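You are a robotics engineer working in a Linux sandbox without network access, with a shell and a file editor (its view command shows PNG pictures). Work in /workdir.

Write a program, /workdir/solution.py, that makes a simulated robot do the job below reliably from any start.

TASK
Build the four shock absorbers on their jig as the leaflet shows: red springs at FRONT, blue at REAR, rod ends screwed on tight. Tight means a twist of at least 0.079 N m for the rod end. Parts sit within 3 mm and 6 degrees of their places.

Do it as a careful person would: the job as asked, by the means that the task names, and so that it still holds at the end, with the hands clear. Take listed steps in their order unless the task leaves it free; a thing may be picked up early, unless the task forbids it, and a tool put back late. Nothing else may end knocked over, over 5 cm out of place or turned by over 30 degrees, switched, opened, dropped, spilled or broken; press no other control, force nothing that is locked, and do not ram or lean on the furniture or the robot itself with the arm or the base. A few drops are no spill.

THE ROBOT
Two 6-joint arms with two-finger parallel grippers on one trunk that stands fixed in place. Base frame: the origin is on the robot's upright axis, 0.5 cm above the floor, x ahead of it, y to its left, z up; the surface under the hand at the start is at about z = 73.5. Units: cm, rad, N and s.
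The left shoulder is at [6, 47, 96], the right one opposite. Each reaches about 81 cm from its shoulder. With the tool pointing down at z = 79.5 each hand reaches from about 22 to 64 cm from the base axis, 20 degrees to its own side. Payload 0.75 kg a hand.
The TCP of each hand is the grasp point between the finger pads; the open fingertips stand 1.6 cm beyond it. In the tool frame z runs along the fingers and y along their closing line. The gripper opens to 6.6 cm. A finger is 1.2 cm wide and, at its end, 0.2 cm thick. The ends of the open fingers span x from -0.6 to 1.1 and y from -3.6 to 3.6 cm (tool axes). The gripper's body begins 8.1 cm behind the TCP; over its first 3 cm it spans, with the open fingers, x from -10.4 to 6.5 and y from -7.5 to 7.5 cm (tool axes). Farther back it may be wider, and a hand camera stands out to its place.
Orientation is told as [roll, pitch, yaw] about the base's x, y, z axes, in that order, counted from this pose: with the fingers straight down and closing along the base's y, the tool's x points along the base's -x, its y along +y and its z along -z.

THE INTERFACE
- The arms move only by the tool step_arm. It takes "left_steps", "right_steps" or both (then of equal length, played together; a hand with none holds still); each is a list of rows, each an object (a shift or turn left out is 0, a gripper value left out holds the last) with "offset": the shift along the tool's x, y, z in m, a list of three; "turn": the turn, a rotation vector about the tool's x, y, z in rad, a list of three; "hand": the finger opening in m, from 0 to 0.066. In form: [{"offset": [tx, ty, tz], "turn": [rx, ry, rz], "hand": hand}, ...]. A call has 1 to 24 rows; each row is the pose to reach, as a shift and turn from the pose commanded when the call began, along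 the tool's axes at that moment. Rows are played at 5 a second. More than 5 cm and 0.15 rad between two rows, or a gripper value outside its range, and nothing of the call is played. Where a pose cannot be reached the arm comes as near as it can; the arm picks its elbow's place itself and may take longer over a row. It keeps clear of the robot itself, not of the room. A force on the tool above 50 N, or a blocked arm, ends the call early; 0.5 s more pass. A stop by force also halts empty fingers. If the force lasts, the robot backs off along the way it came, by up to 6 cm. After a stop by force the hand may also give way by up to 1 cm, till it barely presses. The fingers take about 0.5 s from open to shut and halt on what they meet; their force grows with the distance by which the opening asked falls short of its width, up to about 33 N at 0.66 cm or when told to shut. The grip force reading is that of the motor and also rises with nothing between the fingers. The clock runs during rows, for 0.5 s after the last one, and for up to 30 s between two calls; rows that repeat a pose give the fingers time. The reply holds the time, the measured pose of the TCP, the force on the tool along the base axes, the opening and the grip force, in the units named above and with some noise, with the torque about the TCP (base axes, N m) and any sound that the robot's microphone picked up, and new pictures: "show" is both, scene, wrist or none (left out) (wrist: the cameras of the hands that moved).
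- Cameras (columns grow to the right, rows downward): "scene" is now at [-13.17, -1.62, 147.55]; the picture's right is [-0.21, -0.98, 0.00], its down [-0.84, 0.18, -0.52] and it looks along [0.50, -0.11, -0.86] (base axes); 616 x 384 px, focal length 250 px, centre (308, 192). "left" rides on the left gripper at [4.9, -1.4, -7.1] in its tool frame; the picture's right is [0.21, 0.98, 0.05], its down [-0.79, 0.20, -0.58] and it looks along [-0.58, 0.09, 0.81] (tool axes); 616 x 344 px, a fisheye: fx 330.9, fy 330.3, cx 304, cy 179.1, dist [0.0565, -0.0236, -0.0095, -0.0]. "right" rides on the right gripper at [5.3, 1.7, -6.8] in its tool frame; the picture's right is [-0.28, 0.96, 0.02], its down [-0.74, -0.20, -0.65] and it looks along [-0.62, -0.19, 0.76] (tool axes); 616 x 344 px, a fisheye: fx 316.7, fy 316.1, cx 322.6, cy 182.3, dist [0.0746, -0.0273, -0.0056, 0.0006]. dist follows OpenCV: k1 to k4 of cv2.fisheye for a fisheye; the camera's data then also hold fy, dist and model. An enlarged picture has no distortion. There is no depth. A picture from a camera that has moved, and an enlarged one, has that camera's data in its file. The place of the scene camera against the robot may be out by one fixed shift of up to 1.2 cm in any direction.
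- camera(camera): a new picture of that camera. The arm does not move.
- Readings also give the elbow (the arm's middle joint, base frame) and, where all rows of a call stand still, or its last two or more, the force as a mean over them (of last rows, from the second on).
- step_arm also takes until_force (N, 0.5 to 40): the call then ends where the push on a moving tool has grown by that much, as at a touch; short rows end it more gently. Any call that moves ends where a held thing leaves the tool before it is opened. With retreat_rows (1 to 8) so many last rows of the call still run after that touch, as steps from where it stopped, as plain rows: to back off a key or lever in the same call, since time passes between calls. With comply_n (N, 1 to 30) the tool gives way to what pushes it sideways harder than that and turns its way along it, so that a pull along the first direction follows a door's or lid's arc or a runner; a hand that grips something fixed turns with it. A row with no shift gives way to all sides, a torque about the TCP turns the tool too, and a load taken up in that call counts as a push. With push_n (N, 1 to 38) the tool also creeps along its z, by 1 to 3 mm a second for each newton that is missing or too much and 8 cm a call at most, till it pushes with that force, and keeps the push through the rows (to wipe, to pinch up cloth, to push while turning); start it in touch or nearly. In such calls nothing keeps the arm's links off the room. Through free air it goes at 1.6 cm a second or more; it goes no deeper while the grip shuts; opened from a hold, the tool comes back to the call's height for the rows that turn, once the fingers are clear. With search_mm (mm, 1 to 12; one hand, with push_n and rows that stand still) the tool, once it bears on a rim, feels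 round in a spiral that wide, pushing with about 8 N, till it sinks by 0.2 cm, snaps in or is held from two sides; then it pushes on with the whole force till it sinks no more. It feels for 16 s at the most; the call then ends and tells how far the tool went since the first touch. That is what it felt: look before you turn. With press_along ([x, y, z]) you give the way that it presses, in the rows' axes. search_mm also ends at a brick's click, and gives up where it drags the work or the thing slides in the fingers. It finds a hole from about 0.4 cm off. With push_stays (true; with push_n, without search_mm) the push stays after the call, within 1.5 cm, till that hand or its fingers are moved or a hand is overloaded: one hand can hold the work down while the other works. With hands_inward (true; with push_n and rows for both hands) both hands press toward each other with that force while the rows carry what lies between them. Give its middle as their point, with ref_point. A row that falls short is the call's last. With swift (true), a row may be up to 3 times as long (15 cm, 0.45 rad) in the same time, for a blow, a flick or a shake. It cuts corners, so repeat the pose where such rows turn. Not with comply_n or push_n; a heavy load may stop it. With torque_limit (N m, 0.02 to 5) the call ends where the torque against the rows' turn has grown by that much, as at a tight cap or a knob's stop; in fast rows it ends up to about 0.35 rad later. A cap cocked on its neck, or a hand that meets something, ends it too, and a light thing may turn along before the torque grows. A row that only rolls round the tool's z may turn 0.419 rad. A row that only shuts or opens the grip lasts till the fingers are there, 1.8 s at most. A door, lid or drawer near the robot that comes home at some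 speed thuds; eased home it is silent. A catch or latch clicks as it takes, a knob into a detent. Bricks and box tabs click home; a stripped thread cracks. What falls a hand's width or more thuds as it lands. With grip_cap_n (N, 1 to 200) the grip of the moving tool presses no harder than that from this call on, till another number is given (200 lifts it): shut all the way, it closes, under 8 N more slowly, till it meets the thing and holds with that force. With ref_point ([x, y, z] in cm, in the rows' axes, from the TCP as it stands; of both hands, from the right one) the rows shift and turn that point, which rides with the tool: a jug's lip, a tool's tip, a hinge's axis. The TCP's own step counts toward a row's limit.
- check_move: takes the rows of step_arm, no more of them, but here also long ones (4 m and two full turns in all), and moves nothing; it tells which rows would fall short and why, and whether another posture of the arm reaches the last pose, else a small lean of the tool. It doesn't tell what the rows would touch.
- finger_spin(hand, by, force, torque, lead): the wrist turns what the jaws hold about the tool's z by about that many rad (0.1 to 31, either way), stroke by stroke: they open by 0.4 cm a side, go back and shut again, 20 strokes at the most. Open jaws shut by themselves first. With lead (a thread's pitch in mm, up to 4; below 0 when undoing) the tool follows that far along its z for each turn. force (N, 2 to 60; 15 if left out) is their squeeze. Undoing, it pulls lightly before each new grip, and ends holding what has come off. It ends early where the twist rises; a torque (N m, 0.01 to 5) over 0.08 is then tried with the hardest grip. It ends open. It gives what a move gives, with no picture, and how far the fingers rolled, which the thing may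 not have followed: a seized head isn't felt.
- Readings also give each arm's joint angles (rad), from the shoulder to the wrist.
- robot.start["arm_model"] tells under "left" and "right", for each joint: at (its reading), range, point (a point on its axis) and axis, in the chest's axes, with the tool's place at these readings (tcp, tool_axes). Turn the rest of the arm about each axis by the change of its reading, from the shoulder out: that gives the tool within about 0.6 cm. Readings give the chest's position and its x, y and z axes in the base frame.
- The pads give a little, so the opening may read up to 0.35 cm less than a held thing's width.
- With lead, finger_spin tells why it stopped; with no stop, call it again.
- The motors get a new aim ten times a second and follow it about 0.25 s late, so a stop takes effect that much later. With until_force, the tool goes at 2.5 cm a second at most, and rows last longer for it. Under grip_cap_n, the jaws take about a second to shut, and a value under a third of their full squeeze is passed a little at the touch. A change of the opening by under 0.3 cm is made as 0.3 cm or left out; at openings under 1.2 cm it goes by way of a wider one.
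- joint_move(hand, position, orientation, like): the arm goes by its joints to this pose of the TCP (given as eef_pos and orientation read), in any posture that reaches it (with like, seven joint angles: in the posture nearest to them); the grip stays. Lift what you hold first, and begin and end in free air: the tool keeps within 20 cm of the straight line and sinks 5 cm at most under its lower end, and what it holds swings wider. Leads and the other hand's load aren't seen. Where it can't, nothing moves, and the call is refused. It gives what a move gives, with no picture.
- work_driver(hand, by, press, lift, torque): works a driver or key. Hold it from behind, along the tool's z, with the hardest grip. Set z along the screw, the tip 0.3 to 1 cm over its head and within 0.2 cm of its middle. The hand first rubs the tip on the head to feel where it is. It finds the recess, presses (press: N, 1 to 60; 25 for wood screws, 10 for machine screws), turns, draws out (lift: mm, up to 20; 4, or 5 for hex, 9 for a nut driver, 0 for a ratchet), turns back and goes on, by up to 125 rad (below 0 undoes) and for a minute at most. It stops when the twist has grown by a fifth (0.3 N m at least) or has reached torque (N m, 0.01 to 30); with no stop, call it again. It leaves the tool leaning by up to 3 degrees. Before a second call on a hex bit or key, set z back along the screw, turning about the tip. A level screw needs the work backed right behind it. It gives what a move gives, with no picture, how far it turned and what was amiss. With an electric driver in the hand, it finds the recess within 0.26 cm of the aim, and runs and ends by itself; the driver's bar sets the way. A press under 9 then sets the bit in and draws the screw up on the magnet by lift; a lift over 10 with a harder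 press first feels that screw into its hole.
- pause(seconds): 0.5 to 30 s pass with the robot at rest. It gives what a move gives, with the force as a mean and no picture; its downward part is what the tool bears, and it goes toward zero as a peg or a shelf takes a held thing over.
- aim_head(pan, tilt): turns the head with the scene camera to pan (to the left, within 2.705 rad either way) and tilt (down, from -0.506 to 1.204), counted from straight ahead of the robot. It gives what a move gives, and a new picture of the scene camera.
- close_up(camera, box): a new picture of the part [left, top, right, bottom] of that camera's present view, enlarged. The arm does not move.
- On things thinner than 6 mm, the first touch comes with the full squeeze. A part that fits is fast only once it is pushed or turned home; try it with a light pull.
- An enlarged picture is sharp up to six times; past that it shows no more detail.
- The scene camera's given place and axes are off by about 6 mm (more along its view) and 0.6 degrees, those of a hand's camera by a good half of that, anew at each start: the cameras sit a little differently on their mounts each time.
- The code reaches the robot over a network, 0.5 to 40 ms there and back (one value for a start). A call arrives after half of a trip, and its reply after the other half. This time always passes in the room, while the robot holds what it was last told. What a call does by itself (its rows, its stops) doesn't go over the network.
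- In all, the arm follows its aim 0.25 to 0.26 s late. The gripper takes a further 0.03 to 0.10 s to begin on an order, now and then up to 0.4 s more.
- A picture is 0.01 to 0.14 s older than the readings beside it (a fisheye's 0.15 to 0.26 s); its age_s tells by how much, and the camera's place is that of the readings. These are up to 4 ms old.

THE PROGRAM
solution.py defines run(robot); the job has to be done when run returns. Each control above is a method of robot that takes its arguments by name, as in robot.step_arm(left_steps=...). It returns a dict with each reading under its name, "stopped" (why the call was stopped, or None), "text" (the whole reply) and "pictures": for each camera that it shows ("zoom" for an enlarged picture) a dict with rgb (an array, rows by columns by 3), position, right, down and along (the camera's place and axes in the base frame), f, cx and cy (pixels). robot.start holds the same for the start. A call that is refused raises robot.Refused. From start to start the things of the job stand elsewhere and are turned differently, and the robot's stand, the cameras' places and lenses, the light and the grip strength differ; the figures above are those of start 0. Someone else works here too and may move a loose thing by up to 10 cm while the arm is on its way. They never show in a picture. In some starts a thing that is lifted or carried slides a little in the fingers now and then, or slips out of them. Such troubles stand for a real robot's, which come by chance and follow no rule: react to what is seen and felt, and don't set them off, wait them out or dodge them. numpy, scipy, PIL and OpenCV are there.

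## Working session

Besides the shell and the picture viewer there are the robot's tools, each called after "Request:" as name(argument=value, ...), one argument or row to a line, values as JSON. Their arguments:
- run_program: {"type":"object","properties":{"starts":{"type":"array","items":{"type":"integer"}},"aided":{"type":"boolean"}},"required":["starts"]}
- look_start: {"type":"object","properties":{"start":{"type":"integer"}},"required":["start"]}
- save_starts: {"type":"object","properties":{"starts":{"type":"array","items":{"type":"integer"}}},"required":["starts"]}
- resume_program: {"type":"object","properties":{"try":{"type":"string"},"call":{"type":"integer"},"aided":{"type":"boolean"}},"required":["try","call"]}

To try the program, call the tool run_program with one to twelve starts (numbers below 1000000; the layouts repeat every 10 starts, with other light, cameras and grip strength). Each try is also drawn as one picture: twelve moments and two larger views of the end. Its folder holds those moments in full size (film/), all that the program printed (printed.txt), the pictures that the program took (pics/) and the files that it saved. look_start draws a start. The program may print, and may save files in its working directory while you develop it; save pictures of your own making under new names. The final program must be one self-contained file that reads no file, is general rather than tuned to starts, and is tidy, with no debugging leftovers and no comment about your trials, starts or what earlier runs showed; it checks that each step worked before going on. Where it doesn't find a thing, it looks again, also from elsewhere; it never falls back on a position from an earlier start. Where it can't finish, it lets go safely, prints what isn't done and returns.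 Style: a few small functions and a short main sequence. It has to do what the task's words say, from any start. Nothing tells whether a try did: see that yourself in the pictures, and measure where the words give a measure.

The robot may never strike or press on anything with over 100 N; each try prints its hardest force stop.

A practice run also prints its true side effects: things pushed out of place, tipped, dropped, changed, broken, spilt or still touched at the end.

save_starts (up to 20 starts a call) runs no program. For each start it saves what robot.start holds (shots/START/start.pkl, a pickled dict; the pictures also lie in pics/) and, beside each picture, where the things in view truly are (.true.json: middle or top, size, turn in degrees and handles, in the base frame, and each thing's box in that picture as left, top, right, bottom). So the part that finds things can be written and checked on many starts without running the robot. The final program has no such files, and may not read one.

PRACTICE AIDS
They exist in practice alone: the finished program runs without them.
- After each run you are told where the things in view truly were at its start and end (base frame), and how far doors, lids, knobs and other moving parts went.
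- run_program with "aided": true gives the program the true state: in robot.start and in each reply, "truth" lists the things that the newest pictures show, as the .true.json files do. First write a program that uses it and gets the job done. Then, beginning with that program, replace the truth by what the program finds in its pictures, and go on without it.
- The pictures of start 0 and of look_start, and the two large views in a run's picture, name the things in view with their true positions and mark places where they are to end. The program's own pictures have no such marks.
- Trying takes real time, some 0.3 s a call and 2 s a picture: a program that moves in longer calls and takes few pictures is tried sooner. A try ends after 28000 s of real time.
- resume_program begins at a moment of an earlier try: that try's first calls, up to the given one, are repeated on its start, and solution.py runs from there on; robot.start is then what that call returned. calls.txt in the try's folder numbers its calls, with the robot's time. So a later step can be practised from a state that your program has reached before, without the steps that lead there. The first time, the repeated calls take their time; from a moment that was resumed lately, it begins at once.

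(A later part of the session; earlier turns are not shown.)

```bash
cd /workdir; cat src/75_handling.py src/78_fitting.py src/80_job.py
```

```text
# ---------------------------------------------------------------- taking, leaving and passing parts

def look_at(arm, thing, radius):
    return arm.look(thing.middle, max(0.45 * thing.shape.height, 1.6) * thing.scale + radius + 0.4)


def expect(found, share):
    if share < FAIRLY:
        raise Setback(f"the {found.shape.name} is not where it was expected")
    return found


def drawn_toward(found, expected, camera, share):
    """The find, moved along the line of sight by a share of the way to the expected distance."""
    ray = unit(found.middle - camera[:3, 3])
    return found.shifted(share * ray * (ray @ (expected.middle - found.middle)))


def sight(arm, thing, radius, others=()):
    """The thing where this hand camera sees it. The distance that the picture tells is trusted only in part."""
    sigma = 1, 1, 1, 0.002, 0.002, 0.1 if thing.shape is ROD_END or np.sin(tilt(thing.pose)) > 0.5 else 0.0005
    found = expect(*look_at(arm, thing, radius).find(thing, radius, [arm.fingers, *others], 0.6 * radius,
                                                     sigma=sigma, centre=thing.middle))
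    return drawn_toward(found, thing, arm.camera, 0.3)


def find_resting(bench, view, part, others):
    """The part as it rests or leans in a view from close by, and its score."""
    colours, fits = Colours(view), []
    for rests, play in (USUAL_RESTS[part.shape], 0.03), (LEANING_RESTS, 0.15):
        guesses = guesses_at(bench, view, part.shape, view.project(part.middle), resting_poses(part.shape, rests))
        for guess, _ in best_first((guess, colours.score(guess, share)) for guess, share in best_first(guesses)[:200])[:15]:
            for reach in 16, 8:
                guess, share = view.fit(guess, others, reach, (0.3, 0.3, 0.2, play, play, 0.15), guess.middle)
            fits.append((guess, colours.score(guess, share)))
        if best_first(fits)[0][1] > LEAST_SCORES[part.shape] + 0.1:
            break
    return best_first(fits)[0]


def examine(bench, part):
    """Looks at a loose rod end from close by, as the overview is too coarse to tell how it lies."""
    arm = min(bench.arms, key=lambda arm: norm(arm.shoulder - part.middle))
    bench.watch(arm, part.middle, (heading(arm.shoulder - part.middle), 0.7, 18), [bench.other(arm).posture])
    view = look_at(arm, part, 2)
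    found, score = find_resting(bench, view, part, [arm.fingers])
    rec("examine", view=pack(view), thing=pt(part), found=pt(found), share=score, cam=arm.side)  # dev
    print("examine", part.middle, found.middle - part.middle, np.degrees([tilt(part.pose), tilt(found.pose), norm(rotvec(inv(part.pose) @ found.pose))]).round(), round(score, 2), SPY.n)  # dev
    bench.loose.remove(part)
    bench.loose += distinct([(found, score)], bench.parts(), LEAST_SCORES[ROD_END] - 0.1)
    bench.examined.append(found)
    return found


def find_held(view, part, radius, others, may_tilt=True):
    """The held part as the view shows it. It counts as tilted in the fingers only if that fits clearly better."""
    straight, share = view.find(part, radius, others, sigma=(0.2, 0.2, 0.2, 0.0005, 0.0005, 0.005), centre=part.middle)
    tilted, better = view.fit(straight, others, 16, (0.1, 0.1, 0.1, 0.1, 0.1, 0.05), straight.middle)
    return (tilted, better) if may_tilt and better > share + 0.12 / part.shape.height else (straight, share)


def check_grip(arm):
    if arm.width < SHUT:
        name, arm.load = arm.load.shape.name, None
        raise Setback(f"the {name} is not in the {arm.side} hand")


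def find_between(view, part, fingers):
    """The held part wherever it has slid or swung to between the fingers, and how well it shows."""
    axes, pinch = fingers.pose[:3, :3], apply(fingers.pose, (0.35, 0, 1.1))
    hinges = np.array([axes[:, 1], np.cross(axes[:, 1], part.pose[:3, 2])])
    part = part.shifted(axes[:, 1] * (axes[:, 1] @ part.pose[:3, :2] @ apply(inv(part.pose), pinch)[:2]))

    def fits(reach, swings, leans, play):
        shifts = grid(span(reach, 0.1), [0], span(reach, 0.1)) @ axes.T
        guesses = best_first(view.best_shift(part.at(moved(part.pose, turn=turn, about=pinch)), shifts, 4, [fingers])
                             for turn in grid(swings, leans) @ hinges)
        return [view.fit(guess, [fingers], 8, (0.2, 0.2, 0.2, play, play, 0.01), pinch) for guess, _ in guesses[:8]]

    def merit(fit):
        change = fit[0].pose @ inv(part.pose)
        return (fit[1] - 0.08 * norm(apply(change, pinch) - pinch)
                - min(4 * norm(rotvec(change)), 0.12) / part.shape.height - 0.1 * norm(rotvec(change)))

    far = 0.8 + 0.2 * part.shape.height
    return max(fits(0.3, [0], [0], 0.0005) + fits(far, [0], [0], 0.0005)
               + fits(0.4, span(0.2, 0.05), span(0.1, 0.05), 0.04) + fits(far, np.sinh(span(3, 0.25)) / 7, [0], 0.04), key=merit)


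def inspect_load(arm):
    """Finds how the part sits in the fingers."""
    check_grip(arm)
    view = look_at(arm, arm.held, 0.8)
    held, share = find_between(view, arm.held, arm.fingers)
    rec("load", view=pack(view), thing=pt(arm.held), found=pt(held), share=share, cam=arm.side, others=[pt(arm.fingers)])  # dev
    if norm(held.middle - arm.held.middle) > .2 or tilt(inv(held.pose) @ arm.held.pose) > .04 or share < .5: print("  load moved", held.middle - arm.held.middle, np.degrees(tilt(inv(held.pose) @ arm.held.pose)).round(), round(share, 2), SPY.n)  # dev
    if share > FAINTLY:
        arm.hold(held)


def come_up(bench, arm, thing, tool, others=()):
    """Brings the hand to a pose by the thing, looking at the thing on the way. Returns the thing as it was seen."""
    hand = inv(thing.pose) @ tool
    bench.go(arm, backed(tool, 6))
    arm.rest()
    thing = sight(arm, thing, 1.6, others)
    for distance in (2.5, 1.5, 1):
        arm.slide(backed(thing.pose @ hand, distance))
        before, thing = thing, sight(arm, thing, 0.8, others)
        if norm(thing.middle - before.middle) < 0.25:
            break
        print("  sight moved", thing.middle - before.middle, SPY.n)  # dev
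    arm.settle(thing.pose @ hand)
    return thing


def take(bench, arm, part, grasp, others=()):
    arm.open(opening(part))
    first = part  # dev
    part = come_up(bench, arm, part, hand_at(part, *grasp), others)
    miss = (arm.tool - hand_at(part, *grasp))[:3, 3]  # dev
    arm.grip(0, grip_cap_n=200)
    print("take", arm.side, part.shape.name, np.degrees(grasp[:2]).round(), grasp[2], part.middle, "off", part.middle - first.middle, "miss", miss, arm.width, "q2 %.2f" % arm.posture[2], SPY.n)  # dev
    arm.hold(part)
    check_grip(arm)


def headroom(bench, part):
    """How far the part has to rise to be clear of the stack that it is on."""
    tips = [stack[0].point(ROD_TIP + 1.5) - part.point(0) for stack in bench.stacks if stack]
    return max((tip[2] for tip in tips if norm(tip[:2]) < 3), default=0)


def pick(bench, arm, part, grasp):
    try:
        take(bench, arm, part, grasp)
        bench.loose.remove(part)
        arm.slide(raised(arm.tool, max(headroom(bench, part), 3)))
        inspect_load(arm)
    except Setback:
        bench.failed_grasps.append(hand_at(part, *grasp))
        raise


def leave(arm, part, distance=4):
    """Lets go of the part and backs away from it."""
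    arm.load = None
    arm.grip(opening(part))
    arm.slide(backed(arm.tool, distance), 1.5)


def free_spots(bench, radius):
    """Places on the table with so much room round them, the handiest first."""
    obstacles = np.vstack([thing.balls for thing in bench.things()])
    places = sorted(grid(np.arange(26, 47, 4), span(24, 4), [bench.table]), key=lambda place: norm(place[:2] - (34, 0)))
    return [place for place in places
            if bench.on_top(place - (radius - 1.5, 0, 0)) and gap(np.array([[*place, radius]]), obstacles) > 0]


def plan_station(bench, arm, wishes):
    """The cost and the pose for standing the held part on a free spot, to be taken up again as wished."""
    room, options = bench.room(arm, opening(arm.load), bench.things()), [(np.inf, None)]
    for place in free_spots(bench, 3.5):
        frames = [pose(place, rot_z(turn)) for turn in AZIMUTHS]
        cost, frame = least((strain(arm, room, approach(carrying(arm, frame))), frame) for frame in frames)
        if cost < least(options)[0]:
            options.append((cost + plan_fetch(bench, [arm.load.at(frame)], wishes)[0], frame))
        if least(options)[0] < min(wish.min() for wish in wishes.values()) + 0.1 * len(options):
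            break
    return least(options)


def put_down(bench, arm, frame):
    bench.go(arm, raised(carrying(arm, frame), 3))
    arm.rest()
    inspect_load(arm)
    arm.settle(raised(carrying(arm, frame), 0.5))
    arm.slide(raised(carrying(arm, frame), -0.25), 0.25, free=False)
    print("put down", arm.side, frame[:3, 3], (arm.held.pose - frame)[:3, 3], SPY.n)  # dev
    part = arm.load.at(moved(frame, (arm.held.pose - frame)[:3, 3] * (1, 1, 0)))
    leave(arm, part)
    sight(arm, part, 0.8)
    bench.loose.append(part)


def set_aside(bench, arm):
    """Lays the held part on a free spot, in any way that it can rest."""
    part, room = arm.load, bench.room(arm, opening(arm.load), bench.things())
    rests = FALLEN_RESTS[DAMPER] if part.shape is DAMPER else USUAL_RESTS[part.shape] + [LYING]
    options = [(np.inf, None)]
    for place, rest, turn in itertools.product(free_spots(bench, 3 + 0.3 * part.shape.height)[:12:4],
                                               resting_poses(part.shape, rests), AZIMUTHS):
        frame = spun(pose(place + rest[:3, 3] * bench.scale, rest[:3, :3]), turn)
        frame = moved(frame, (place - part.at(frame).middle) * (1, 1, 0))
        options.append((strain(arm, room, approach(carrying(arm, frame))) + np.sin(tilt(frame)), frame))
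    if least(options)[1] is None:
        raise Setback(f"there is no place for the {part.shape.name}")
    put_down(bench, arm, least(options)[1])


def meeting_place(bench):
    return np.array([34, -2, bench.table + 13])


def offers(bench, arm):
    """Costs and poses for holding out the part between the arms, best upright."""
    room, place = bench.room(arm, opening(arm.load), bench.things(), arm.load), meeting_place(bench)
    tools = [carrying(arm, pose(place, rot_z(turn))) for turn in AZIMUTHS]
    tools += [spun(pose(place + 3 * UP, leaning(np.pi - turn * arm.outward, lean)), roll)
              for turn, lean, roll in grid([0.6, 1.2, 1.8], [0.5, 1, 1.5], span(1.6, 0.8))]
    costs = [(strain(arm, room, [tool, backed(tool, 7)]) + 0.3 * (1 + tool[1, 2] * arm.outward)
              + 0.5 * tilt(tool @ arm.load.pose), tool) for tool in tools if tool[1, 2] * arm.outward < 0]
    return sorted((option for option in costs if option[0] < WORST), key=lambda option: option[0])


def watch_load(view, arm, shift, others=()):
    """The held part, how well it shows and the fingers, in a view of the other hand's camera."""
    shift = shift + view.offset([arm.held.shifted(shift), arm.fingers.shifted(shift)], 1.5, others)
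    expected, fingers = arm.held.shifted(shift), arm.fingers.shifted(shift)
    held, share = find_held(view, expected, 0.4, [fingers, *others])
    if share < CLEARLY:
        slid, better = find_between(view, expected, fingers)
        held, share = (slid, better) if better > max(share + 0.1, CLEARLY) else (held, share)
    if share > CLEARLY:
        arm.hold(drawn_toward(held, expected, view.camera, 1).shifted(-shift))
    return held, share, fingers


def sight_eye(arm, camera):
    """Has the other hand's camera tell which way the eye of the held damper is turned."""
    view = camera.look(arm.held.point(1.5), 3.2)
    held, _, fingers = watch_load(view, arm, np.zeros(3))
    eyes = [Thing(EYE, spun(held.pose, turn), held.scale) for turn in AZIMUTHS[:12]]
    eye, share = best_first(view.fit(eye, [fingers], 4, (0.1, 0.1, 0.1, 0.01, 0.01, 0.15), eye.point(1)) for eye in eyes)[0]
    turn = wrap(heading((inv(arm.held.pose) @ eye.pose)[:, 0]), np.pi)
    rec("eye", view=pack(view), found=pt(eye), share=share, cam=camera.side)  # dev
    print("  eye", np.degrees(turn).round(), round(share, 2), SPY.n)  # dev
    if share > FAINTLY:
        arm.load = arm.load.at(spun(arm.load.pose, turn))


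def read_eye(bench, arm):
    """Shows the held damper's eye to the other hand."""
    other, choices = bench.other(arm), offers(bench, arm)
    if choices:
        bench.go(arm, choices[0][1])
    bench.watch(other, arm.held.point(1), (heading(other.shoulder - arm.held.middle), 0.0, 21), [arm.posture])
    inspect_load(arm)
    sight_eye(arm, other)


def plan_hand_over(bench, giver, wishes):
    """The cost, the giver's pose and the taker's grasp for passing the part through the air."""
    taker, best = bench.other(giver), (np.inf, None, None)
    for cost, tool in offers(bench, giver):
        part = giver.load.at(tool @ giver.load.pose)
        hands = [giver.body(giver.inverse(tool), width) for width in (giver.width, opening(part))]
        room = bench.room(taker, opening(part), bench.things() + hands)
        for height in PINCHES[part.shape]:
            more, grasp = plan_pick(taker, room, part, height, wishes[taker, height] + cost, best[0])
            best = least([best, (more, tool, grasp)])
    return best


def hand_over(bench, giver, tool, grasp):
    taker = bench.other(giver)
    bench.go(giver, tool)
    giver.rest()
    inspect_load(giver)
    take(bench, taker, giver.held, grasp, [giver.fingers])
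    leave(giver, giver.load, 7)
    inspect_load(taker)


# ---------------------------------------------------------------- fitting parts

# Heights above the jig's plate: where each part's foot comes to sit, and where it has to be steered in.
ROD_TIP = 10.7
SEAT_HEIGHTS = {DAMPER: 0.1, COLLAR: 2.3, RED_SPRING: 3.2, BLUE_SPRING: 3.2, CUP: 8.7, ROD_END: 9.85}
MOUTH_HEIGHTS = {DAMPER: SOCKET_HEIGHT, COLLAR: 7.1, RED_SPRING: 7.1, BLUE_SPRING: 7.1, CUP: ROD_TIP, ROD_END: ROD_TIP}
# How far a part may be left to slide down the damper by itself.
SLIDES = dict.fromkeys(COUNTS, (0,)) | {COLLAR: (0.6, 3.2), RED_SPRING: (0, 1.5), BLUE_SPRING: (0, 1.5)}
FIRST_TURN = 1.3


def seat_of(bench, shape, socket, height=None):
    place = SOCKET_PLACES[socket] + (SEAT_HEIGHTS[shape] if height is None else height) * UP
    return Thing(shape, bench.jig.pose @ pose(place * bench.scale, rot_z(np.pi / 2)), bench.scale)


def way_down(seat, tool, slide=0):
    """The tool poses from above the socket to the one at the seat, and on till the hand is clear."""
    top = (SOCKET_HEIGHT if seat.shape is DAMPER else ROD_TIP) + 1.5
    rises = (np.array([top, MOUTH_HEIGHTS[seat.shape]]) - SEAT_HEIGHTS[seat.shape]) * seat.scale
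    tools = [raised(tool, rise) for rise in (*rises, slide)]
    if seat.shape is ROD_END:
        tools += [moved(tool, turn=-share * FIRST_TURN * UP, about=seat.middle) for share in (0.33, 0.67, 1)]
    return [*tools, backed(tools[-1], 4)]


def seat_wishes(bench, shape, socket):
    """By arm and height, the cost of fitting a part to the socket in each grasp."""
< truncated lines 303-463 >
... inv(tool))[2]
    angles = np.linspace(start, end, int(abs(end - start) / step) + 2)[1:]
    arm.follow([moved(tool, turn=-angle * UP, about=axis) for angle in angles], free=False, **options)


def fit(bench, arm, socket, seat, slide):
    """Lowers the held part into its place, or starts it on the thread, and lets go of it."""
    shape, other = seat.shape, bench.other(arm)
    try:
        mouth = bring(bench, arm, socket, seat)
        goal = carrying(arm, raised(mouth, (SEAT_HEIGHTS[shape] - MOUTH_HEIGHTS[shape]) * bench.scale + slide))
        arm.load = None
    finally:
        if arm.load is None:
            bench.stacks[socket].append(seat.at(spun(seat.pose, -FIRST_TURN * (shape is ROD_END))))
    if shape is ROD_END:
        bench.park(other)
        turn_about(arm, goal, mouth[:3, 3], FIRST_TURN, 0.12)
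    else:
        arm.slide(raised(goal, -0.2), 0.5, free=False)
        print("  down", slide, (arm.tool - goal)[:3, 3])  # dev
        if (arm.tool - goal)[2, 3] > 0.2:
            wiggle(arm, raised(goal, -0.2), 0.2)
            print("  down wiggle", (arm.tool - goal)[:3, 3])  # dev
    leave(arm, seat)
    check_seat(bench, *((arm, socket, THREAD_LENGTH) if shape is ROD_END else (other, socket)))


# ---------------------------------------------------------------- screwing

PITCH, THREAD_LENGTH, STROKE = 0.07, 0.4, np.pi / 2
# The fingers squeeze so gently that the rod end forces them open at about three times the twist asked for.
SCREWING_SQUEEZE = 14
TIGHT = 0.079  # N m


def plan_strokes(bench, part):
    """The arm and its pose from which the rod end is most easily given a quarter turn."""
    options = []
    for arm in bench.arms:
        room = bench.room(arm, opening(part), bench.things([part]))
        for azimuth, lean in grid(AZIMUTHS, np.arange(-0.9, 1.3, 0.3)):
            tools = [hand_at(part, azimuth - angle, lean, PINCHES[ROD_END][0]) for angle in np.linspace(0, STROKE, 5)]
            cost = strain(arm, room, [backed(tools[0], 6), *tools, backed(tools[-1], 3)])
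            options.append((cost + 0.2 * abs(lean - 0.1) + 0.5 * abs(wrap(azimuth, STROKE)), arm, tools[0]))
    cost, arm, tool = least(options)
    if cost == np.inf:
        raise Setback("no hand has room to turn the rod end")
    return arm, tool


def stroke(arm, tool, axis, steps, limit):
    """Gives the gripped rod end a quarter turn. Returns early, with True, if it twists back harder than the limit."""
    width = arm.width
    for angle in np.linspace(0, STROKE, steps + 1)[1:]:
        try:
            turn_about(arm, tool, axis, angle, 0.3)
        except Setback:
            if arm.width > width - 0.2:  # else the fingers have only slipped from the narrow sides to the faces
                raise
        if arm.twist > limit and arm.width > width - 0.05:
            return True
    return width < 0.8 and arm.width > width + 0.25


def tighten(bench, socket):
    """Screws the rod end down until its twist is felt or forces the fingers open."""
    cup, part = bench.stacks[socket][-2:]
    arm, start = plan_strokes(bench, part)
    bench.park(bench.other(arm))
    arm.open(opening(part))
    change = come_up(bench, arm, cup, raised(start, THREAD_LENGTH), [part]).pose @ inv(cup.pose)
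    start, axis = change @ start, apply(change, part.middle)
    turn_about(arm, raised(start, THREAD_LENGTH), axis, STROKE, 0.3)
    free_twists, slips = [arm.twist], 0
    for count in range(36):
        tool = raised(start, max(THREAD_LENGTH - PITCH * count / 4, 0) - 0.05)
        turn_about(arm, tool, axis, 0, 0.38)
        arm.grip(0, grip_cap_n=SCREWING_SQUEEZE + 5 * slips)
        width = arm.width
        if width < SHUT:
            raise Setback("the rod end is not on its rod")
        tight = stroke(arm, tool, axis, 8 if slips else 1, np.median(free_twists) + 2.3 * TIGHT)
        print("(%.2f %.2f %.2f)" % (width, arm.width, arm.twist), end=" ")  # dev
        if tight:
            print("tight", count, SPY.n)  # dev
            leave(arm, part)
            check_seat(bench, arm, socket)
            return bench.tight.append(part)
        slips = slips + 1 if abs(arm.width - width) > 0.05 else 0
        free_twists += [] if slips else [arm.twist]
        arm.grip(opening(part))
    raise Setback("the rod end does not get tight")


# ---------------------------------------------------------------- the job

def overview(bench):
    """Looks over the table with the arms out of the way."""
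    for arm in bench.arms:
        bench.park(arm)
    survey(bench, bench.head.panorama(WORK_AREA))


def look_around(bench, shape):
    """Looks for missing parts with the hand cameras, which see behind what hides them from the head."""
    for place in grid([58, 40], [0, -20, 20, -40, 38], [bench.table]):
        arm = min(bench.arms, key=lambda arm: norm(arm.shoulder - place))
        if bench.missing(shape) and bench.on_top(place):
            bench.park(bench.other(arm))
            bench.watch(arm, place, (heading(arm.shoulder - place), 0.9, 36), [bench.other(arm).posture])
            colours = Colours(arm.look(place, 17))
            for rests in USUAL_RESTS[shape], FALLEN_RESTS[shape]:
                search(bench, colours, shape, rests)


def set_up(robot):
    """Finds the jig and calibrates the arms on it, with the head turned another way at each try."""
    arms = [Arm(robot, side) for side in ("left", "right")]
    for pan in (-0.1, -0.35, 0.15):
        try:
            for arm in arms:
                arm.jump(parked(arm))
            head = Head(robot, pan)
            return Bench(arms, head, calibrate(arms, head, find_jig(head.panorama(WORK_AREA))))
        except Setback as setback:
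            print(f"Setback: {setback}")
    return None


def handy(bench, shape):
    """Wishes for a grasp that only has to let the part be put down, or the damper be passed on."""
    def wish(height):
        if shape is DAMPER:
            return np.abs(LEANS - 0.8) if height > 5 else 6.0 * (LEANS < 1)
        return 3.0 * (np.abs(LEANS - 0.05) > 0.9 + 0.05 * height)
    return {(arm, height): wish(height) for arm in bench.arms for height in PINCHES[shape]}


def fetch(bench, shape, wishes):
    """Picks up the part that best meets the wishes and returns the arm. A damper's eye is hidden until then."""
    if shape is DAMPER:
        wishes = {key: wish.mean(0) for key, wish in wishes.items()}
    for part in [part for part in bench.loose if part.shape is shape is ROD_END and part not in bench.examined]:
        examine(bench, part)
    cost, arm, part, grasp = plan_fetch(bench, [part for part in bench.loose if part.shape is shape], wishes)
    print("fetch", shape.name, round(cost, 2))  # dev
    if arm is None:
        raise Setback(f"no {shape.name} can be picked up")
    pick(bench, arm, part, grasp)
    if shape is DAMPER:
        read_eye(bench, arm)
    return arm


def bring_forward(bench):
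    """Moves the parts that the standing shock absorbers would put out of reach to free spots before the jig."""
    built = [seat_of(bench, shape, socket) for shape in (DAMPER, RED_SPRING, ROD_END) for socket in range(4)]
    for part in [part for part in bench.loose if part.shape is not DAMPER]:
        wishes = handy(bench, part.shape)
        later, unbuilt = (plan_fetch(bench, [part], wishes, bench.things(bench.parts()) + more)[0] for more in (built, []))
        if later > unbuilt + 1.5:
            part = examine(bench, part) if part.shape is ROD_END and part not in bench.examined else part
            cost, arm, _, grasp = plan_fetch(bench, [part] if part in bench.loose else [], wishes)
            print("forward", part.shape.name, part.middle, np.array([later, unbuilt, cost]))  # dev
            if cost + 1.5 < later:
                pick(bench, arm, part, grasp)
                frame = plan_station(bench, arm, wishes)[1]
                set_aside(bench, arm) if frame is None else put_down(bench, arm, frame)


def get_ready(bench, shape, socket, regrasp):
    """Gets a part into a hand in such a way that it can be fitted. Returns the arm and the plan."""
    wishes = seat_wishes(bench, shape, socket)
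    enough = min(wish.min() for wish in wishes.values()) + 1
    onward = {key: np.minimum(wishes[key], enough + 1 + detour) for key, detour in handy(bench, shape).items()}
    for passes in range(6):
        arm = next((arm for arm in bench.arms if arm.load), None) or fetch(bench, shape, onward)
        cost, *plan = plan_fit(bench, arm, socket)
        print("  plan", arm.side, socket, round(cost, 2), round(enough, 2))  # dev
        if cost < enough + WORST * (shape is not DAMPER) + passes and (passes or not regrasp):
            return arm, plan
        cost, frame = (np.inf, None) if shape is DAMPER else plan_station(bench, arm, wishes)
        if cost < enough + 2 * WORST:
            put_down(bench, arm, frame)
            continue
        cost, tool, grasp = plan_hand_over(bench, arm, onward)
        print("  hand over", round(cost, 2))  # dev
        if tool is None:
            break
        hand_over(bench, arm, tool, grasp)
    raise Setback(f"no hand gets hold of the {shape.name} so that it can be fitted")


def withdraw(bench, arm):
    """Takes the hand away from what it was working on."""
    arm.rest()
    if arm.width < SHUT:
        arm.load = None
    if arm.load:
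        rise = max(headroom(bench, arm.held), bench.table + 3.5 - arm.held.balls[:, 2].min())
        return arm.slide(raised(arm.tool, rise), free=False) if rise > 0.8 else None
    if arm.squeezing:
        arm.grip(arm.width + 1)
    room = bench.room_now(arm)
    for back, rise in ((4, 0), (3, 2), (0, 4), (2, 0), (0, 2)) if room(arm.posture, 1) < 1 else ():
        goal = raised(backed(arm.tool, back), rise)
        posture = arm.inverse(goal, arm.posture)
        if posture is not None and room(posture) > room(arm.posture):
            return arm.slide(goal, free=False)


def sight_top(bench, socket):
    """The top part of a stack and how well it shows, from a second place if it is not seated as seen from the first."""
    seat = bench.stacks[socket][-1]
    arms = sorted((arm for arm in bench.arms if not arm.load), key=lambda arm: norm(arm.shoulder - seat.middle))
    sights = []
    for arm, turn in zip(arms * 2, (0.7, 0.3)):
        bench.park(bench.other(arm))
        bench.watch(arm, seat.middle, (np.pi - turn * arm.outward, 0.3, 20), [bench.other(arm).posture])
        sights.append(sight_seat(bench, arm, socket))
        if seated(seat, *sights[-1], THREAD_LENGTH * (seat.shape is ROD_END)):
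            return seat, sights[-1][1]
    return max(sights, key=lambda sight: sight[1], default=(seat, 0))


def review(bench, socket):
    """Strikes the parts off a stack that are not in their seats. Returns whether one is stuck above its seat."""
    for seat in bench.stacks[socket][::-1]:
        found, share = sight_top(bench, socket)
        if found is seat:
            break
        bench.stacks[socket].pop()
        if share > FAIRLY + 0.1:
            bench.loose.append(found)
            bench.examined.append(found)
            return True
    return False


def has(bench, shape, socket):
    return any(part.shape is shape for part in bench.stacks[socket])


def find_parts(bench, shape, socket):
    """Finds out anew where the parts are. One that is nowhere else may be on this damper."""
    overview(bench)
    if not any(part.shape is shape for part in bench.loose):
        look_around(bench, shape)
    if not any(part.shape is shape for part in bench.loose):
        bench.stacks[socket].append(seat_of(bench, shape, socket))
        review(bench, socket)


def put_on(bench, shape, socket, attempt, search_anew):
    """One attempt at a step. After some failed ones, a part that is still in a hand is grasped afresh."""
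    for arm in bench.arms:
        if arm.load and (arm.load.shape is not shape or attempt in (3, 6) and shape is not DAMPER):
            set_aside(bench, arm)
    holding = any(arm.load for arm in bench.arms)
    if search_anew and not holding and not has(bench, shape, socket):
        find_parts(bench, shape, socket)
    if not has(bench, shape, socket):
        if shape is DAMPER and not holding and attempt < 3:
            bring_forward(bench)
        arm, plan = get_ready(bench, shape, socket, holding and attempt % 3 == 2)
        mark(bench, f"ready {shape.name} {socket}")  # dev
        fit(bench, arm, socket, *plan)
    if shape is ROD_END:
        mark(bench, f"screw {socket}")  # dev
        tighten(bench, socket)


# The leaflet's steps. Sockets count from the FRONT end; the inner ones come first, while there is most room.
STEPS = [*itertools.product((DAMPER, COLLAR), (1, 2, 0, 3)), (RED_SPRING, 1), (RED_SPRING, 0), (BLUE_SPRING, 2),
         (BLUE_SPRING, 3), *itertools.product((CUP, ROD_END), (1, 2, 0, 3))]


def next_part(bench, socket):
    """What the shock absorber needs next, or None when it is finished."""
    done = [part.shape for part in bench.stacks[socket] if part.shape is not ROD_END or part in bench.tight]
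    return next((shape for shape, place in STEPS if place == socket and shape not in done), None)


def persist(bench, shape, socket):
    """Tries a step until it is done or an earlier one turns out to be undone. Returns False on giving up."""
    for attempt in range(8):
        try:
            mark(bench, f"{shape.name} {socket} try {attempt}")  # dev
            for arm in bench.arms if attempt else ():
                withdraw(bench, arm)
            search_anew = not review(bench, socket) if attempt else socket == 1 or bench.missing(shape)
            if next_part(bench, socket) is shape:
                put_on(bench, shape, socket, attempt, search_anew)
            return True
        except Setback as setback:
            print(f"Setback: {setback}")
            print(traceback.format_exc())  # dev
    return False


def clear_hands(bench):
    """Puts down what a hand still holds and takes both arms away."""
    for arm in bench.arms * 2:
        try:
            withdraw(bench, arm)
            if arm.load:
                set_aside(bench, arm)
            bench.park(arm)
        except Setback as setback:
            print(f"Setback: {setback}")


def run(robot):
    bench = set_up(robot)
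    if bench is None:
        print("Not done: nothing is built, as the jig was not found.")
        return
    REC.clear()  # dev
    given_up = []
    for _ in range(2 * len(STEPS)):
        due = [(shape, socket) for shape, socket in STEPS if next_part(bench, socket) is shape and socket not in given_up]
        if due and not persist(bench, *due[0]):
            given_up.append(due[0][1])
            clear_hands(bench)
    clear_hands(bench)
    for socket in range(len(SOCKET_PLACES)):
        if next_part(bench, socket):
            print(f"Not done: shock absorber {socket + 1} from the front, from its {next_part(bench, socket).name} on.")
```

```bash
cd /workdir; sed -n 22,200p src/78_fitting.py
```

```text
    if seat.shape is ROD_END:
        tools += [moved(tool, turn=-share * FIRST_TURN * UP, about=seat.middle) for share in (0.33, 0.67, 1)]
    return [*tools, backed(tools[-1], 4)]


def seat_wishes(bench, shape, socket):
    """By arm and height, the cost of fitting a part to the socket in each grasp."""
    seat, wishes = seat_of(bench, shape, socket), {}
    for arm, height in itertools.product(bench.arms, PINCHES[shape]):
        room = bench.room(arm, opening(seat), bench.things())
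        costs = np.min([grasp_costs(arm, room, seat, height, lambda tool: way_down(seat, tool, slide)) + 0.2 * slide
                        for slide in SLIDES[shape]], axis=0)
        costs += np.inf if shape is ROD_END and height < 1 else 0.4 * (height > 5)
        wishes[arm, height] = np.minimum(costs, np.roll(costs, 12, 0)) if shape is DAMPER else costs.min(0)
    return wishes


def plan_fit(bench, arm, socket):
    """The cost, the seat and the slide for fitting the held part."""
    shape = arm.load.shape
    seat, room = seat_of(bench, shape, socket), bench.room(arm, opening(arm.load), bench.things())
    frames, options = [spun(seat.pose, turn) for turn in ((0, np.pi) if shape is DAMPER else AZIMUTHS)], []
    for slide in SLIDES[shape]:
        costs = np.array([strain(arm, room, way_down(seat, carrying(arm, frame), slide)) for frame in frames])
        costs += sum(0.01 * np.roll(np.minimum(costs, WORST), step) for step in range(-4, 5))
        options += [(cost + 0.2 * slide, seat.at(frame), slide) for cost, frame in zip(costs, frames)]
    return least(options)


def sight_stack(bench, view, stack, point, shift, hand):
    """How the stack seems moved in a view, from about that shift on, and how well it shows."""
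    landmark = stack[-1] if len(stack) > 2 else (stack or [bench.jig])[0]
    around = [thing.shifted(shift) for thing in stack if thing is not landmark]
    seen, share = view.seek(landmark.shifted(shift), 0.6, hand + around, sigma=[0.2] * 3 + [0.002] * 3, centre=point)
    change = seen.pose @ inv(landmark.pose)
    if len(stack) == 3:  # a spring has play round the damper
        damper = stack[0].at(change @ stack[0].pose)
        seen, _ = view.find(damper, 0.15, [*hand, seen], sigma=[0.05, 0.05, 0.01] + [0.002] * 3, centre=point)
        change = seen.pose @ inv(stack[0].pose)
    return change, share


def find_miss(bench, arm, socket, height, guess):
    """How far the held part's foot is from the socket's axis at that height, and how many hand cameras see both."""
    check_grip(arm)
    shape, stack, other = arm.load.shape, bench.stacks[socket], bench.other(arm)
    point, mouth = (seat_of(bench, shape, socket, level).point(0) for level in (height, MOUTH_HEIGHTS[shape]))
    miss, weights, seen = arm.held.point(0) - guess, np.eye(3) / 0.3 ** 2, 0
    for camera in (other, arm):
        error, top = arm.held.point(0) - miss - point, arm.held.point(min(shape.height, 3))
        radius = max(norm(top - mouth - error) / 2 + 1.2, 3.6 if stack else 5)
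        view = camera.look((mouth + error + top) / 2 - error * (camera is other), radius)
        if camera is other:
            held, share, fingers = watch_load(view, arm, -error, [other.fingers, *stack])
            miss = arm.held.point(0) - guess
        else:
            held, share, fingers = *find_held(view, arm.held, 0.3, [arm.fingers], share < CLEARLY), arm.fingers
        change, shown = sight_stack(bench, view, stack, point, error * (camera is arm), [held, fingers, camera.fingers])
        print("   ", camera.side[0], held.point(0) - apply(change, point), round(share, 2), round(shown, 2), np.degrees(held.pose[:2, 2]).round(), end="")  # dev
        if min(share, shown) > FAIRLY:
            ray = unit(point - camera.camera[:3, 3])
            across = unit(np.cross(ray, UP))
            axes = np.array([across / 0.01, np.cross(ray, across) / (0.06 if camera is arm else 0.02), ray / 0.12])
            weight = min(share, shown) ** 2 * axes.T @ axes
            weights, seen = weights + weight, seen + 1
            miss = miss + np.linalg.solve(weights, weight @ (held.point(0) - apply(change, point) - miss))
            if camera is arm:
                arm.hold(held)
    print("  =>", miss, "err", arm.held.point(0) - miss - point, SPY.n)  # dev
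    return miss, seen


def wiggle(arm, tool, radius, twist=0.0, about=None):
    """Rubs the hand round in a spiral that closes in on the pose."""
    arm.follow([moved(tool, share * radius * rot_z(15 * share)[:, 0], twist * np.sin(9 * share) * UP, about)
                for share in np.linspace(1, 0, 20)], free=False)


def steer_in(bench, arm, socket, mouth):
    """Lowers the held part onto its mouth, lifting and aiming again until it goes in. Returns the mouth's pose."""
    shape, drift = arm.load.shape, np.zeros(3)
    height, depth = MOUTH_HEIGHTS[shape], 0.35 if shape is ROD_END else 0.65
    aimed, blind = False, 0
    for count in range(20):
        if aimed:
            goal = carrying(arm, moved(mouth, -drift - (depth + 0.2) * UP))
            arm.slide(goal, 0.25, free=False)
            lag = (arm.held.pose - mouth)[:3, 3]
            print("  peck", lag)  # dev
            if lag[2] > -0.6 * depth:
                drift[:2] += 0.5 * np.clip(lag[:2], -0.15, 0.15)
                wiggle(arm, goal, 0.25, 0.1 * (shape is DAMPER), mouth[:3, 3])
                print("  wiggle", (arm.held.pose - mouth)[:3, 3])  # dev
        else:
            arm.settle(carrying(arm, raised(mouth, 0.3)), 0.1, 3)
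            if shape is DAMPER and count % 6 > 3:
                sight_eye(arm, bench.other(arm))
        miss, cameras = find_miss(bench, arm, socket, height, mouth[:3, 3])
        shift, beside = (arm.held.pose - mouth)[:3, 3] - miss, norm(miss[:2]) > 0.28 * cameras
        if miss[2] < -0.6 * depth and not beside and cameras > (height == ROD_TIP and count < 10):
            return moved(mouth, shift * (1, 1, aimed))
        aimed, blind = not aimed and norm(miss[:2]) < 0.15 and cameras > 0, 0 if cameras else blind + 1
        if blind > 2:
            raise Setback(f"the {shape.name} does not show over its place")
        if miss[2] > 0 or beside:
            mouth = moved(mouth, shift)
    raise Setback(f"the {shape.name} does not go in")


def bring(bench, arm, socket, seat):
    """Brings the held part over the socket and steers it in, with the other hand's camera watching from the side."""
    shape, other, path = seat.shape, bench.other(arm), way_down(seat, carrying(arm, seat.pose))
    mouth, top = (path[1] @ arm.load.pose)[:3, 3], SOCKET_HEIGHT if shape is DAMPER else ROD_TIP
    bench.go(arm, raised(path[0], 1))
    side = path[0][:3, 1] * np.sign(path[0][:3, 1] @ (other.shoulder - mouth))
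    postures = [q for q in (arm.inverse(tool, arm.posture) for tool in (*path[1:3], backed(path[2], 4))) if q is not None]
    bench.watch(other, mouth, (heading(side), 0.3 if shape is DAMPER else 0.15, 22), postures + [arm.posture])
    inspect_load(arm)
    if shape is DAMPER:
        sight_eye(arm, other)
    tip = raised(seat.pose, (top - SEAT_HEIGHTS[shape]) * bench.scale)
    for _ in range(3):
        arm.slide(carrying(arm, raised(tip, 1.5)))
        miss, _ = find_miss(bench, arm, socket, top, tip[:3, 3])
        tip = pose(arm.held.point(0) - miss, tip[:3, :3])
        if norm(miss - 1.5 * UP) < 0.7:
            break
    if MOUTH_HEIGHTS[shape] < top:
        arm.slide(carrying(arm, raised(tip, 0.3)))
    return steer_in(bench, arm, socket, raised(tip, (MOUTH_HEIGHTS[shape] - top) * bench.scale))


def sight_seat(bench, camera, socket):
    """The last part that was let go over the socket, wherever it is on the socket's axis, and how well it shows."""
    hands, (*stack, seat) = [arm.fingers for arm in bench.arms], bench.stacks[socket]
    free = ROD_TIP - SEAT_HEIGHTS[seat.shape]
    view = camera.look(seat.point(free / 2), 3 + 0.4 * free)
    shift = view.offset([seat, *(stack[-2:] or [bench.jig])], 1.5, hands)
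    change, _ = sight_stack(bench, view, stack, seat.point(0), shift, [seat.shifted(shift), *hands])
    others, part = hands + [thing.at(change @ thing.pose) for thing in stack], seat.at(change @ seat.pose)
    turns = grid(span(0.4, 0.2), span(0.4, 0.2), [0]) / seat.shape.height if seat.shape is not ROD_END else np.outer(AZIMUTHS[:12], UP)
    shifts = grid(span(0.2, 0.1), span(0.2, 0.1), np.arange(-0.2, min(free, 6), 0.1))
    guesses = best_first(view.best_shift(part.at(moved(part.pose, turn=turn)), shifts, 3, others) for turn in turns)
    fits = [view.fit(guess, others, 6, [0.1] * 3 + [0.02, 0.02, 0.1]) for guess, _ in guesses[:4]]
    fits = [(guess, share - 0.1) for guess, share in fits] + [view.find(part, 0.5, others, sigma=[0.1] * 3 + [0.02] * 3)]
    found, share = best_first(fits)[0]
    rec("seat", view=pack(view), thing=pt(part), found=pt(found), share=share, cam=camera.side, others=[pt(t) for t in others])  # dev
    ray = found.middle - view.camera[:3, 3]
    found = found.shifted(ray * (ray[:2] @ (part.middle - found.middle)[:2]) / (ray[:2] @ ray[:2]))
    found = found.at(inv(change) @ found.pose)
    print("seat", part.shape.name, socket, found.middle - seat.middle, round(share, 2), round(fits[-1][1], 2), SPY.n)  # dev
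    return found, share


def seated(seat, found, share, rise=0.0):
    miss = found.middle - seat.middle
    return share > FAIRLY and norm(miss[:2]) < 0.5 and -0.3 < miss[2] < rise + 0.2


def check_seat(bench, camera, socket, rise=0.0):
    seat = bench.stacks[socket][-1]
    if not seated(seat, *sight_seat(bench, camera, socket), rise):
        raise Setback(f"the {seat.shape.name} does not show in its seat")


def turn_about(arm, tool, axis, end, step, **options):
    """Swings the hand round a vertical axis, to an angle counted clockwise from the tool pose."""
    start = -rotvec(arm.tool @ inv(tool))[2]
    angles = np.linspace(start, end, int(abs(end - start) / step) + 2)[1:]
    arm.follow([moved(tool, turn=-angle * UP, about=axis) for angle in angles], free=False, **options)


def fit(bench, arm, socket, seat, slide):
    """Lowers the held part into its place, or starts it on the thread, and lets go of it."""
    shape, other = seat.shape, bench.other(arm)
    try:
        mouth = bring(bench, arm, socket, seat)
        goal = carrying(arm, raised(mouth, (SEAT_HEIGHTS[shape] - MOUTH_HEIGHTS[shape]) * bench.scale + slide))
        arm.load = None
```

```bash
cd /workdir; cat dev/m7.py; cat dev/m5.py; cat mk.sh; cat dev/spy.py
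```

```text
LIMIT=1500; IDLE=200
STEPS = [(DAMPER, 1), (COLLAR, 1), (DAMPER, 3), (COLLAR, 3)]
rng = np.random.default_rng(1)
def state_at(cam, point):
    cam.look(point, 7)
    return [(t['name'][:4], t['centre'], t.get('tilt'), t['yaw']) for t in SPY.truth if norm((t['centre'] - point)[:2]) < 2]
def bring_forward(bench): pass
def fit(bench, arm, socket, seat, slide, _fit=fit):
    if seat.shape is not COLLAR: return _fit(bench, arm, socket, seat, slide)
    other = bench.other(arm); damper = bench.stacks[socket][0]
    mouth = bring(bench, arm, socket, seat)
    home = carrying(arm, raised(mouth, (SEAT_HEIGHTS[COLLAR] - MOUTH_HEIGHTS[COLLAR]) * bench.scale))
    arm.load = None; bench.stacks[socket].append(seat)
    def gone(stage, k):
        near = state_at(other, damper.middle)
        print(k, stage, (arm.tool - home)[:3, 3], arm.width, near, SPY.n, SPY.clock)
        if any(t[0] == 'damp' for t in near): return False
        print('! gone', socket, k, stage)
        return True
    try:
        for k in range(30):
            side = np.r_[rng.normal(0, .05, 2), 0] * (k > 0)
            if k:
                arm.settle(raised(home, .2), .1, 2); arm.grip(0, grip_cap_n=3); arm.grip(0, grip_cap_n=200); arm.slide(raised(home, .8), 1, free=False)
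            arm.slide(moved(raised(home, .1), side), .5, free=False)
            if gone('down', k): break
            arm.grip(0, grip_cap_n=2)
            arm.slide(moved(raised(home, -.2), side), .1, free=False)
            if gone('press', k): break
            arm.play([{"hand": (arm.width + x) / 100} for x in (.3, .6)], arm.aim)
            if gone('open', k): break
        else: print('! fine', socket, k)
    except Setback as e: print('! stop', k, e)
    arm.grip(opening(seat)); arm.slide(backed(arm.tool, 3), 1.5)
def main(robot):
    job(robot); print('! done')
LIMIT=2900; IDLE=200
def main(robot):
    job(robot); print('! done')
#!/bin/sh
cd /workdir && cat src/[0-8]*.py dev/spy.py "$@" > solution.py
# ---- development only
import pickle, time, traceback
REC = []; LIMIT = 600; IDLE = 90
import builtins
LOG = open('log.txt', 'w')
def print(*a, **k):
    builtins.print(*a, **k, file=LOG, flush=True)
    if a and isinstance(a[0], str) and a[0].startswith(('Setback', '!', 'Not done', 'real')): builtins.print(str(a[0])[:110], *a[1:], '@', SPY.n, getattr(SPY, '__dict__').get('stage', ''))
def rec(tag, **kw):
    REC.append(dict(tag=tag, call=SPY.n, clock=SPY.clock, **kw))
class Spy:
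    def __init__(s, robot):
        s._r = robot; s.start = robot.start; s.Refused = robot.Refused; s.n = 0; s.truth = []; s.clock = 0; s.seen = []; s.calls = []
    def __getattr__(s, name):
        def call(**kw):
            s.last = time.time(); r = getattr(s._r, name)(**kw); s.n += 1; s.clock = r.get('clock', s.clock)
            if r.get('pictures') and r.get('truth') is not None: s.truth = r['truth']; s.seen.append((s.n, s.clock, [{k: v for k, v in t.items() if k != 'box'} for t in r['truth']]))
            if name == 'close_up': s.cam = kw['camera']
            else: s.calls.append((s.n, name, kw, {k: v for k, v in r.items() if k not in ('pictures', 'truth')}))
            return r
        return call
def pack(v):
    if not hasattr(v, 'packed'): v.packed = dict(png=cv2.imencode('.jpg', v.rgb, [cv2.IMWRITE_JPEG_QUALITY, 95, cv2.IMWRITE_JPEG_SAMPLING_FACTOR, cv2.IMWRITE_JPEG_SAMPLING_FACTOR_444])[1], f=v.focal, cx=v.centre[0], cy=v.centre[1], camera=v.camera.copy())
    return v.packed
def pt(t): return (t.shape.balls if t.shape.name == 'obstacle' else t.shape.name if t.shape.name != 'fingers' else 2 * abs(t.shape.edges[80, 1]) + .02, t.pose.copy(), t.scale)
_find = View.find
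def find_spy(s, thing, radius, others=(), depth=0.0, **o):
    r = _find(s, thing, radius, others, depth, **o)
    rec('find', view=pack(s), cam=SPY.cam, thing=pt(thing), found=pt(r[0]), share=r[1], others=[pt(t) for t in others], radius=radius, depth=depth, o=o, truth=SPY.truth)
    return r
View.find = find_spy
def state(b):
    arms = [{k: (pt(v) if isinstance(v, Thing) else v) for k, v in vars(a).items() if k not in ('robot', 'reply')} for a in b.arms]
    return pickle.dumps(dict(arms=arms, lens=b.head.lens, cam=b.head.whole.camera, jig=pt(b.jig), table=b.table, loose=[pt(t) for t in b.loose], fixtures=[pt(t) for t in b.fixtures], stacks=[[pt(t) for t in s] for s in b.stacks], tight=[k for k, x in enumerate(b.stacks) if x and x[-1] in b.tight], n=SPY.n, top=b.top, clutter=pt(b.clutter), strips=[pt(t) for t in b.strips]))
def mark(b, name): SPY.stage = name; rec('mark', name=name, state=state(b)); print('--', name, 'call', SPY.n, 't', round(SPY.clock))
def ut(p): return obstacle(p[0]) if p and isinstance(p[0], np.ndarray) else p and Thing({s.name: s for s in globals().values() if isinstance(s, Shape)}[p[0]] if isinstance(p[0], str) else fingers_shape(p[0]), p[1].copy(), p[2])
def restore(robot, text):
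    import base64, zlib
    s = pickle.loads(zlib.decompress(base64.b64decode(text))); b = Bench.__new__(Bench); b.arms = []; SPY.n = s['n']; r = robot.start
    for d in s['arms']:
        a = Arm.__new__(Arm); vars(a).update(d); a.robot = robot; a.squeezing = d.get('squeezing', False); a.load = ut(a.load); a.reply = r; a.lens['rgb'] = np.zeros((344, 616, 3), np.uint8); b.arms.append(a)
    b.head = Head.__new__(Head); b.head.robot = robot; b.head.lens = s['lens']; s['lens']['rgb'] = np.full((384, 616, 3), 128, np.uint8); b.head.whole = View(s['lens'], s['cam'])
    b.jig = ut(s['jig']); b.scale = b.jig.scale; b.table = s['table']; b.loose = [ut(p) for p in s['loose']]; b.fixtures = [ut(p) for p in s['fixtures']]; b.stacks = [[ut(p) for p in x] for x in s['stacks']]
    b.examined = []; b.failed_grasps = []; b.tight = [x[-1] for k, x in enumerate(b.stacks) if k in s.get("tight", ())]; b.top = s['top']; b.clutter = ut(s['clutter']); b.strips = [ut(p) for p in s['strips']]
    return b
job = run
def run(robot):
    global SPY
    np.set_printoptions(precision=2, suppress=True, linewidth=200)
    SPY = Spy(robot); t0 = time.time()
    SPY.last = t0
    import threading, _thread, os
    def dog():
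        stop = threading.Event()
        while time.time() - SPY.last < IDLE and time.time() - t0 < LIMIT: stop.wait(2)
        _thread.interrupt_main(); stop.wait(150); os._exit(1)
    threading.Thread(target=dog, daemon=True).start()
    try: main(SPY)
    except BaseException: print('!', traceback.format_exc()[-500:])
    finally:
        pickle.dump((REC, SPY.calls), open('log.pkl', 'wb')); pickle.dump(SPY.seen, open('seen.pkl', 'wb')); print('real time', round(time.time() - t0), 'cpu', round(time.process_time()), 'sim', round(SPY.clock))
```

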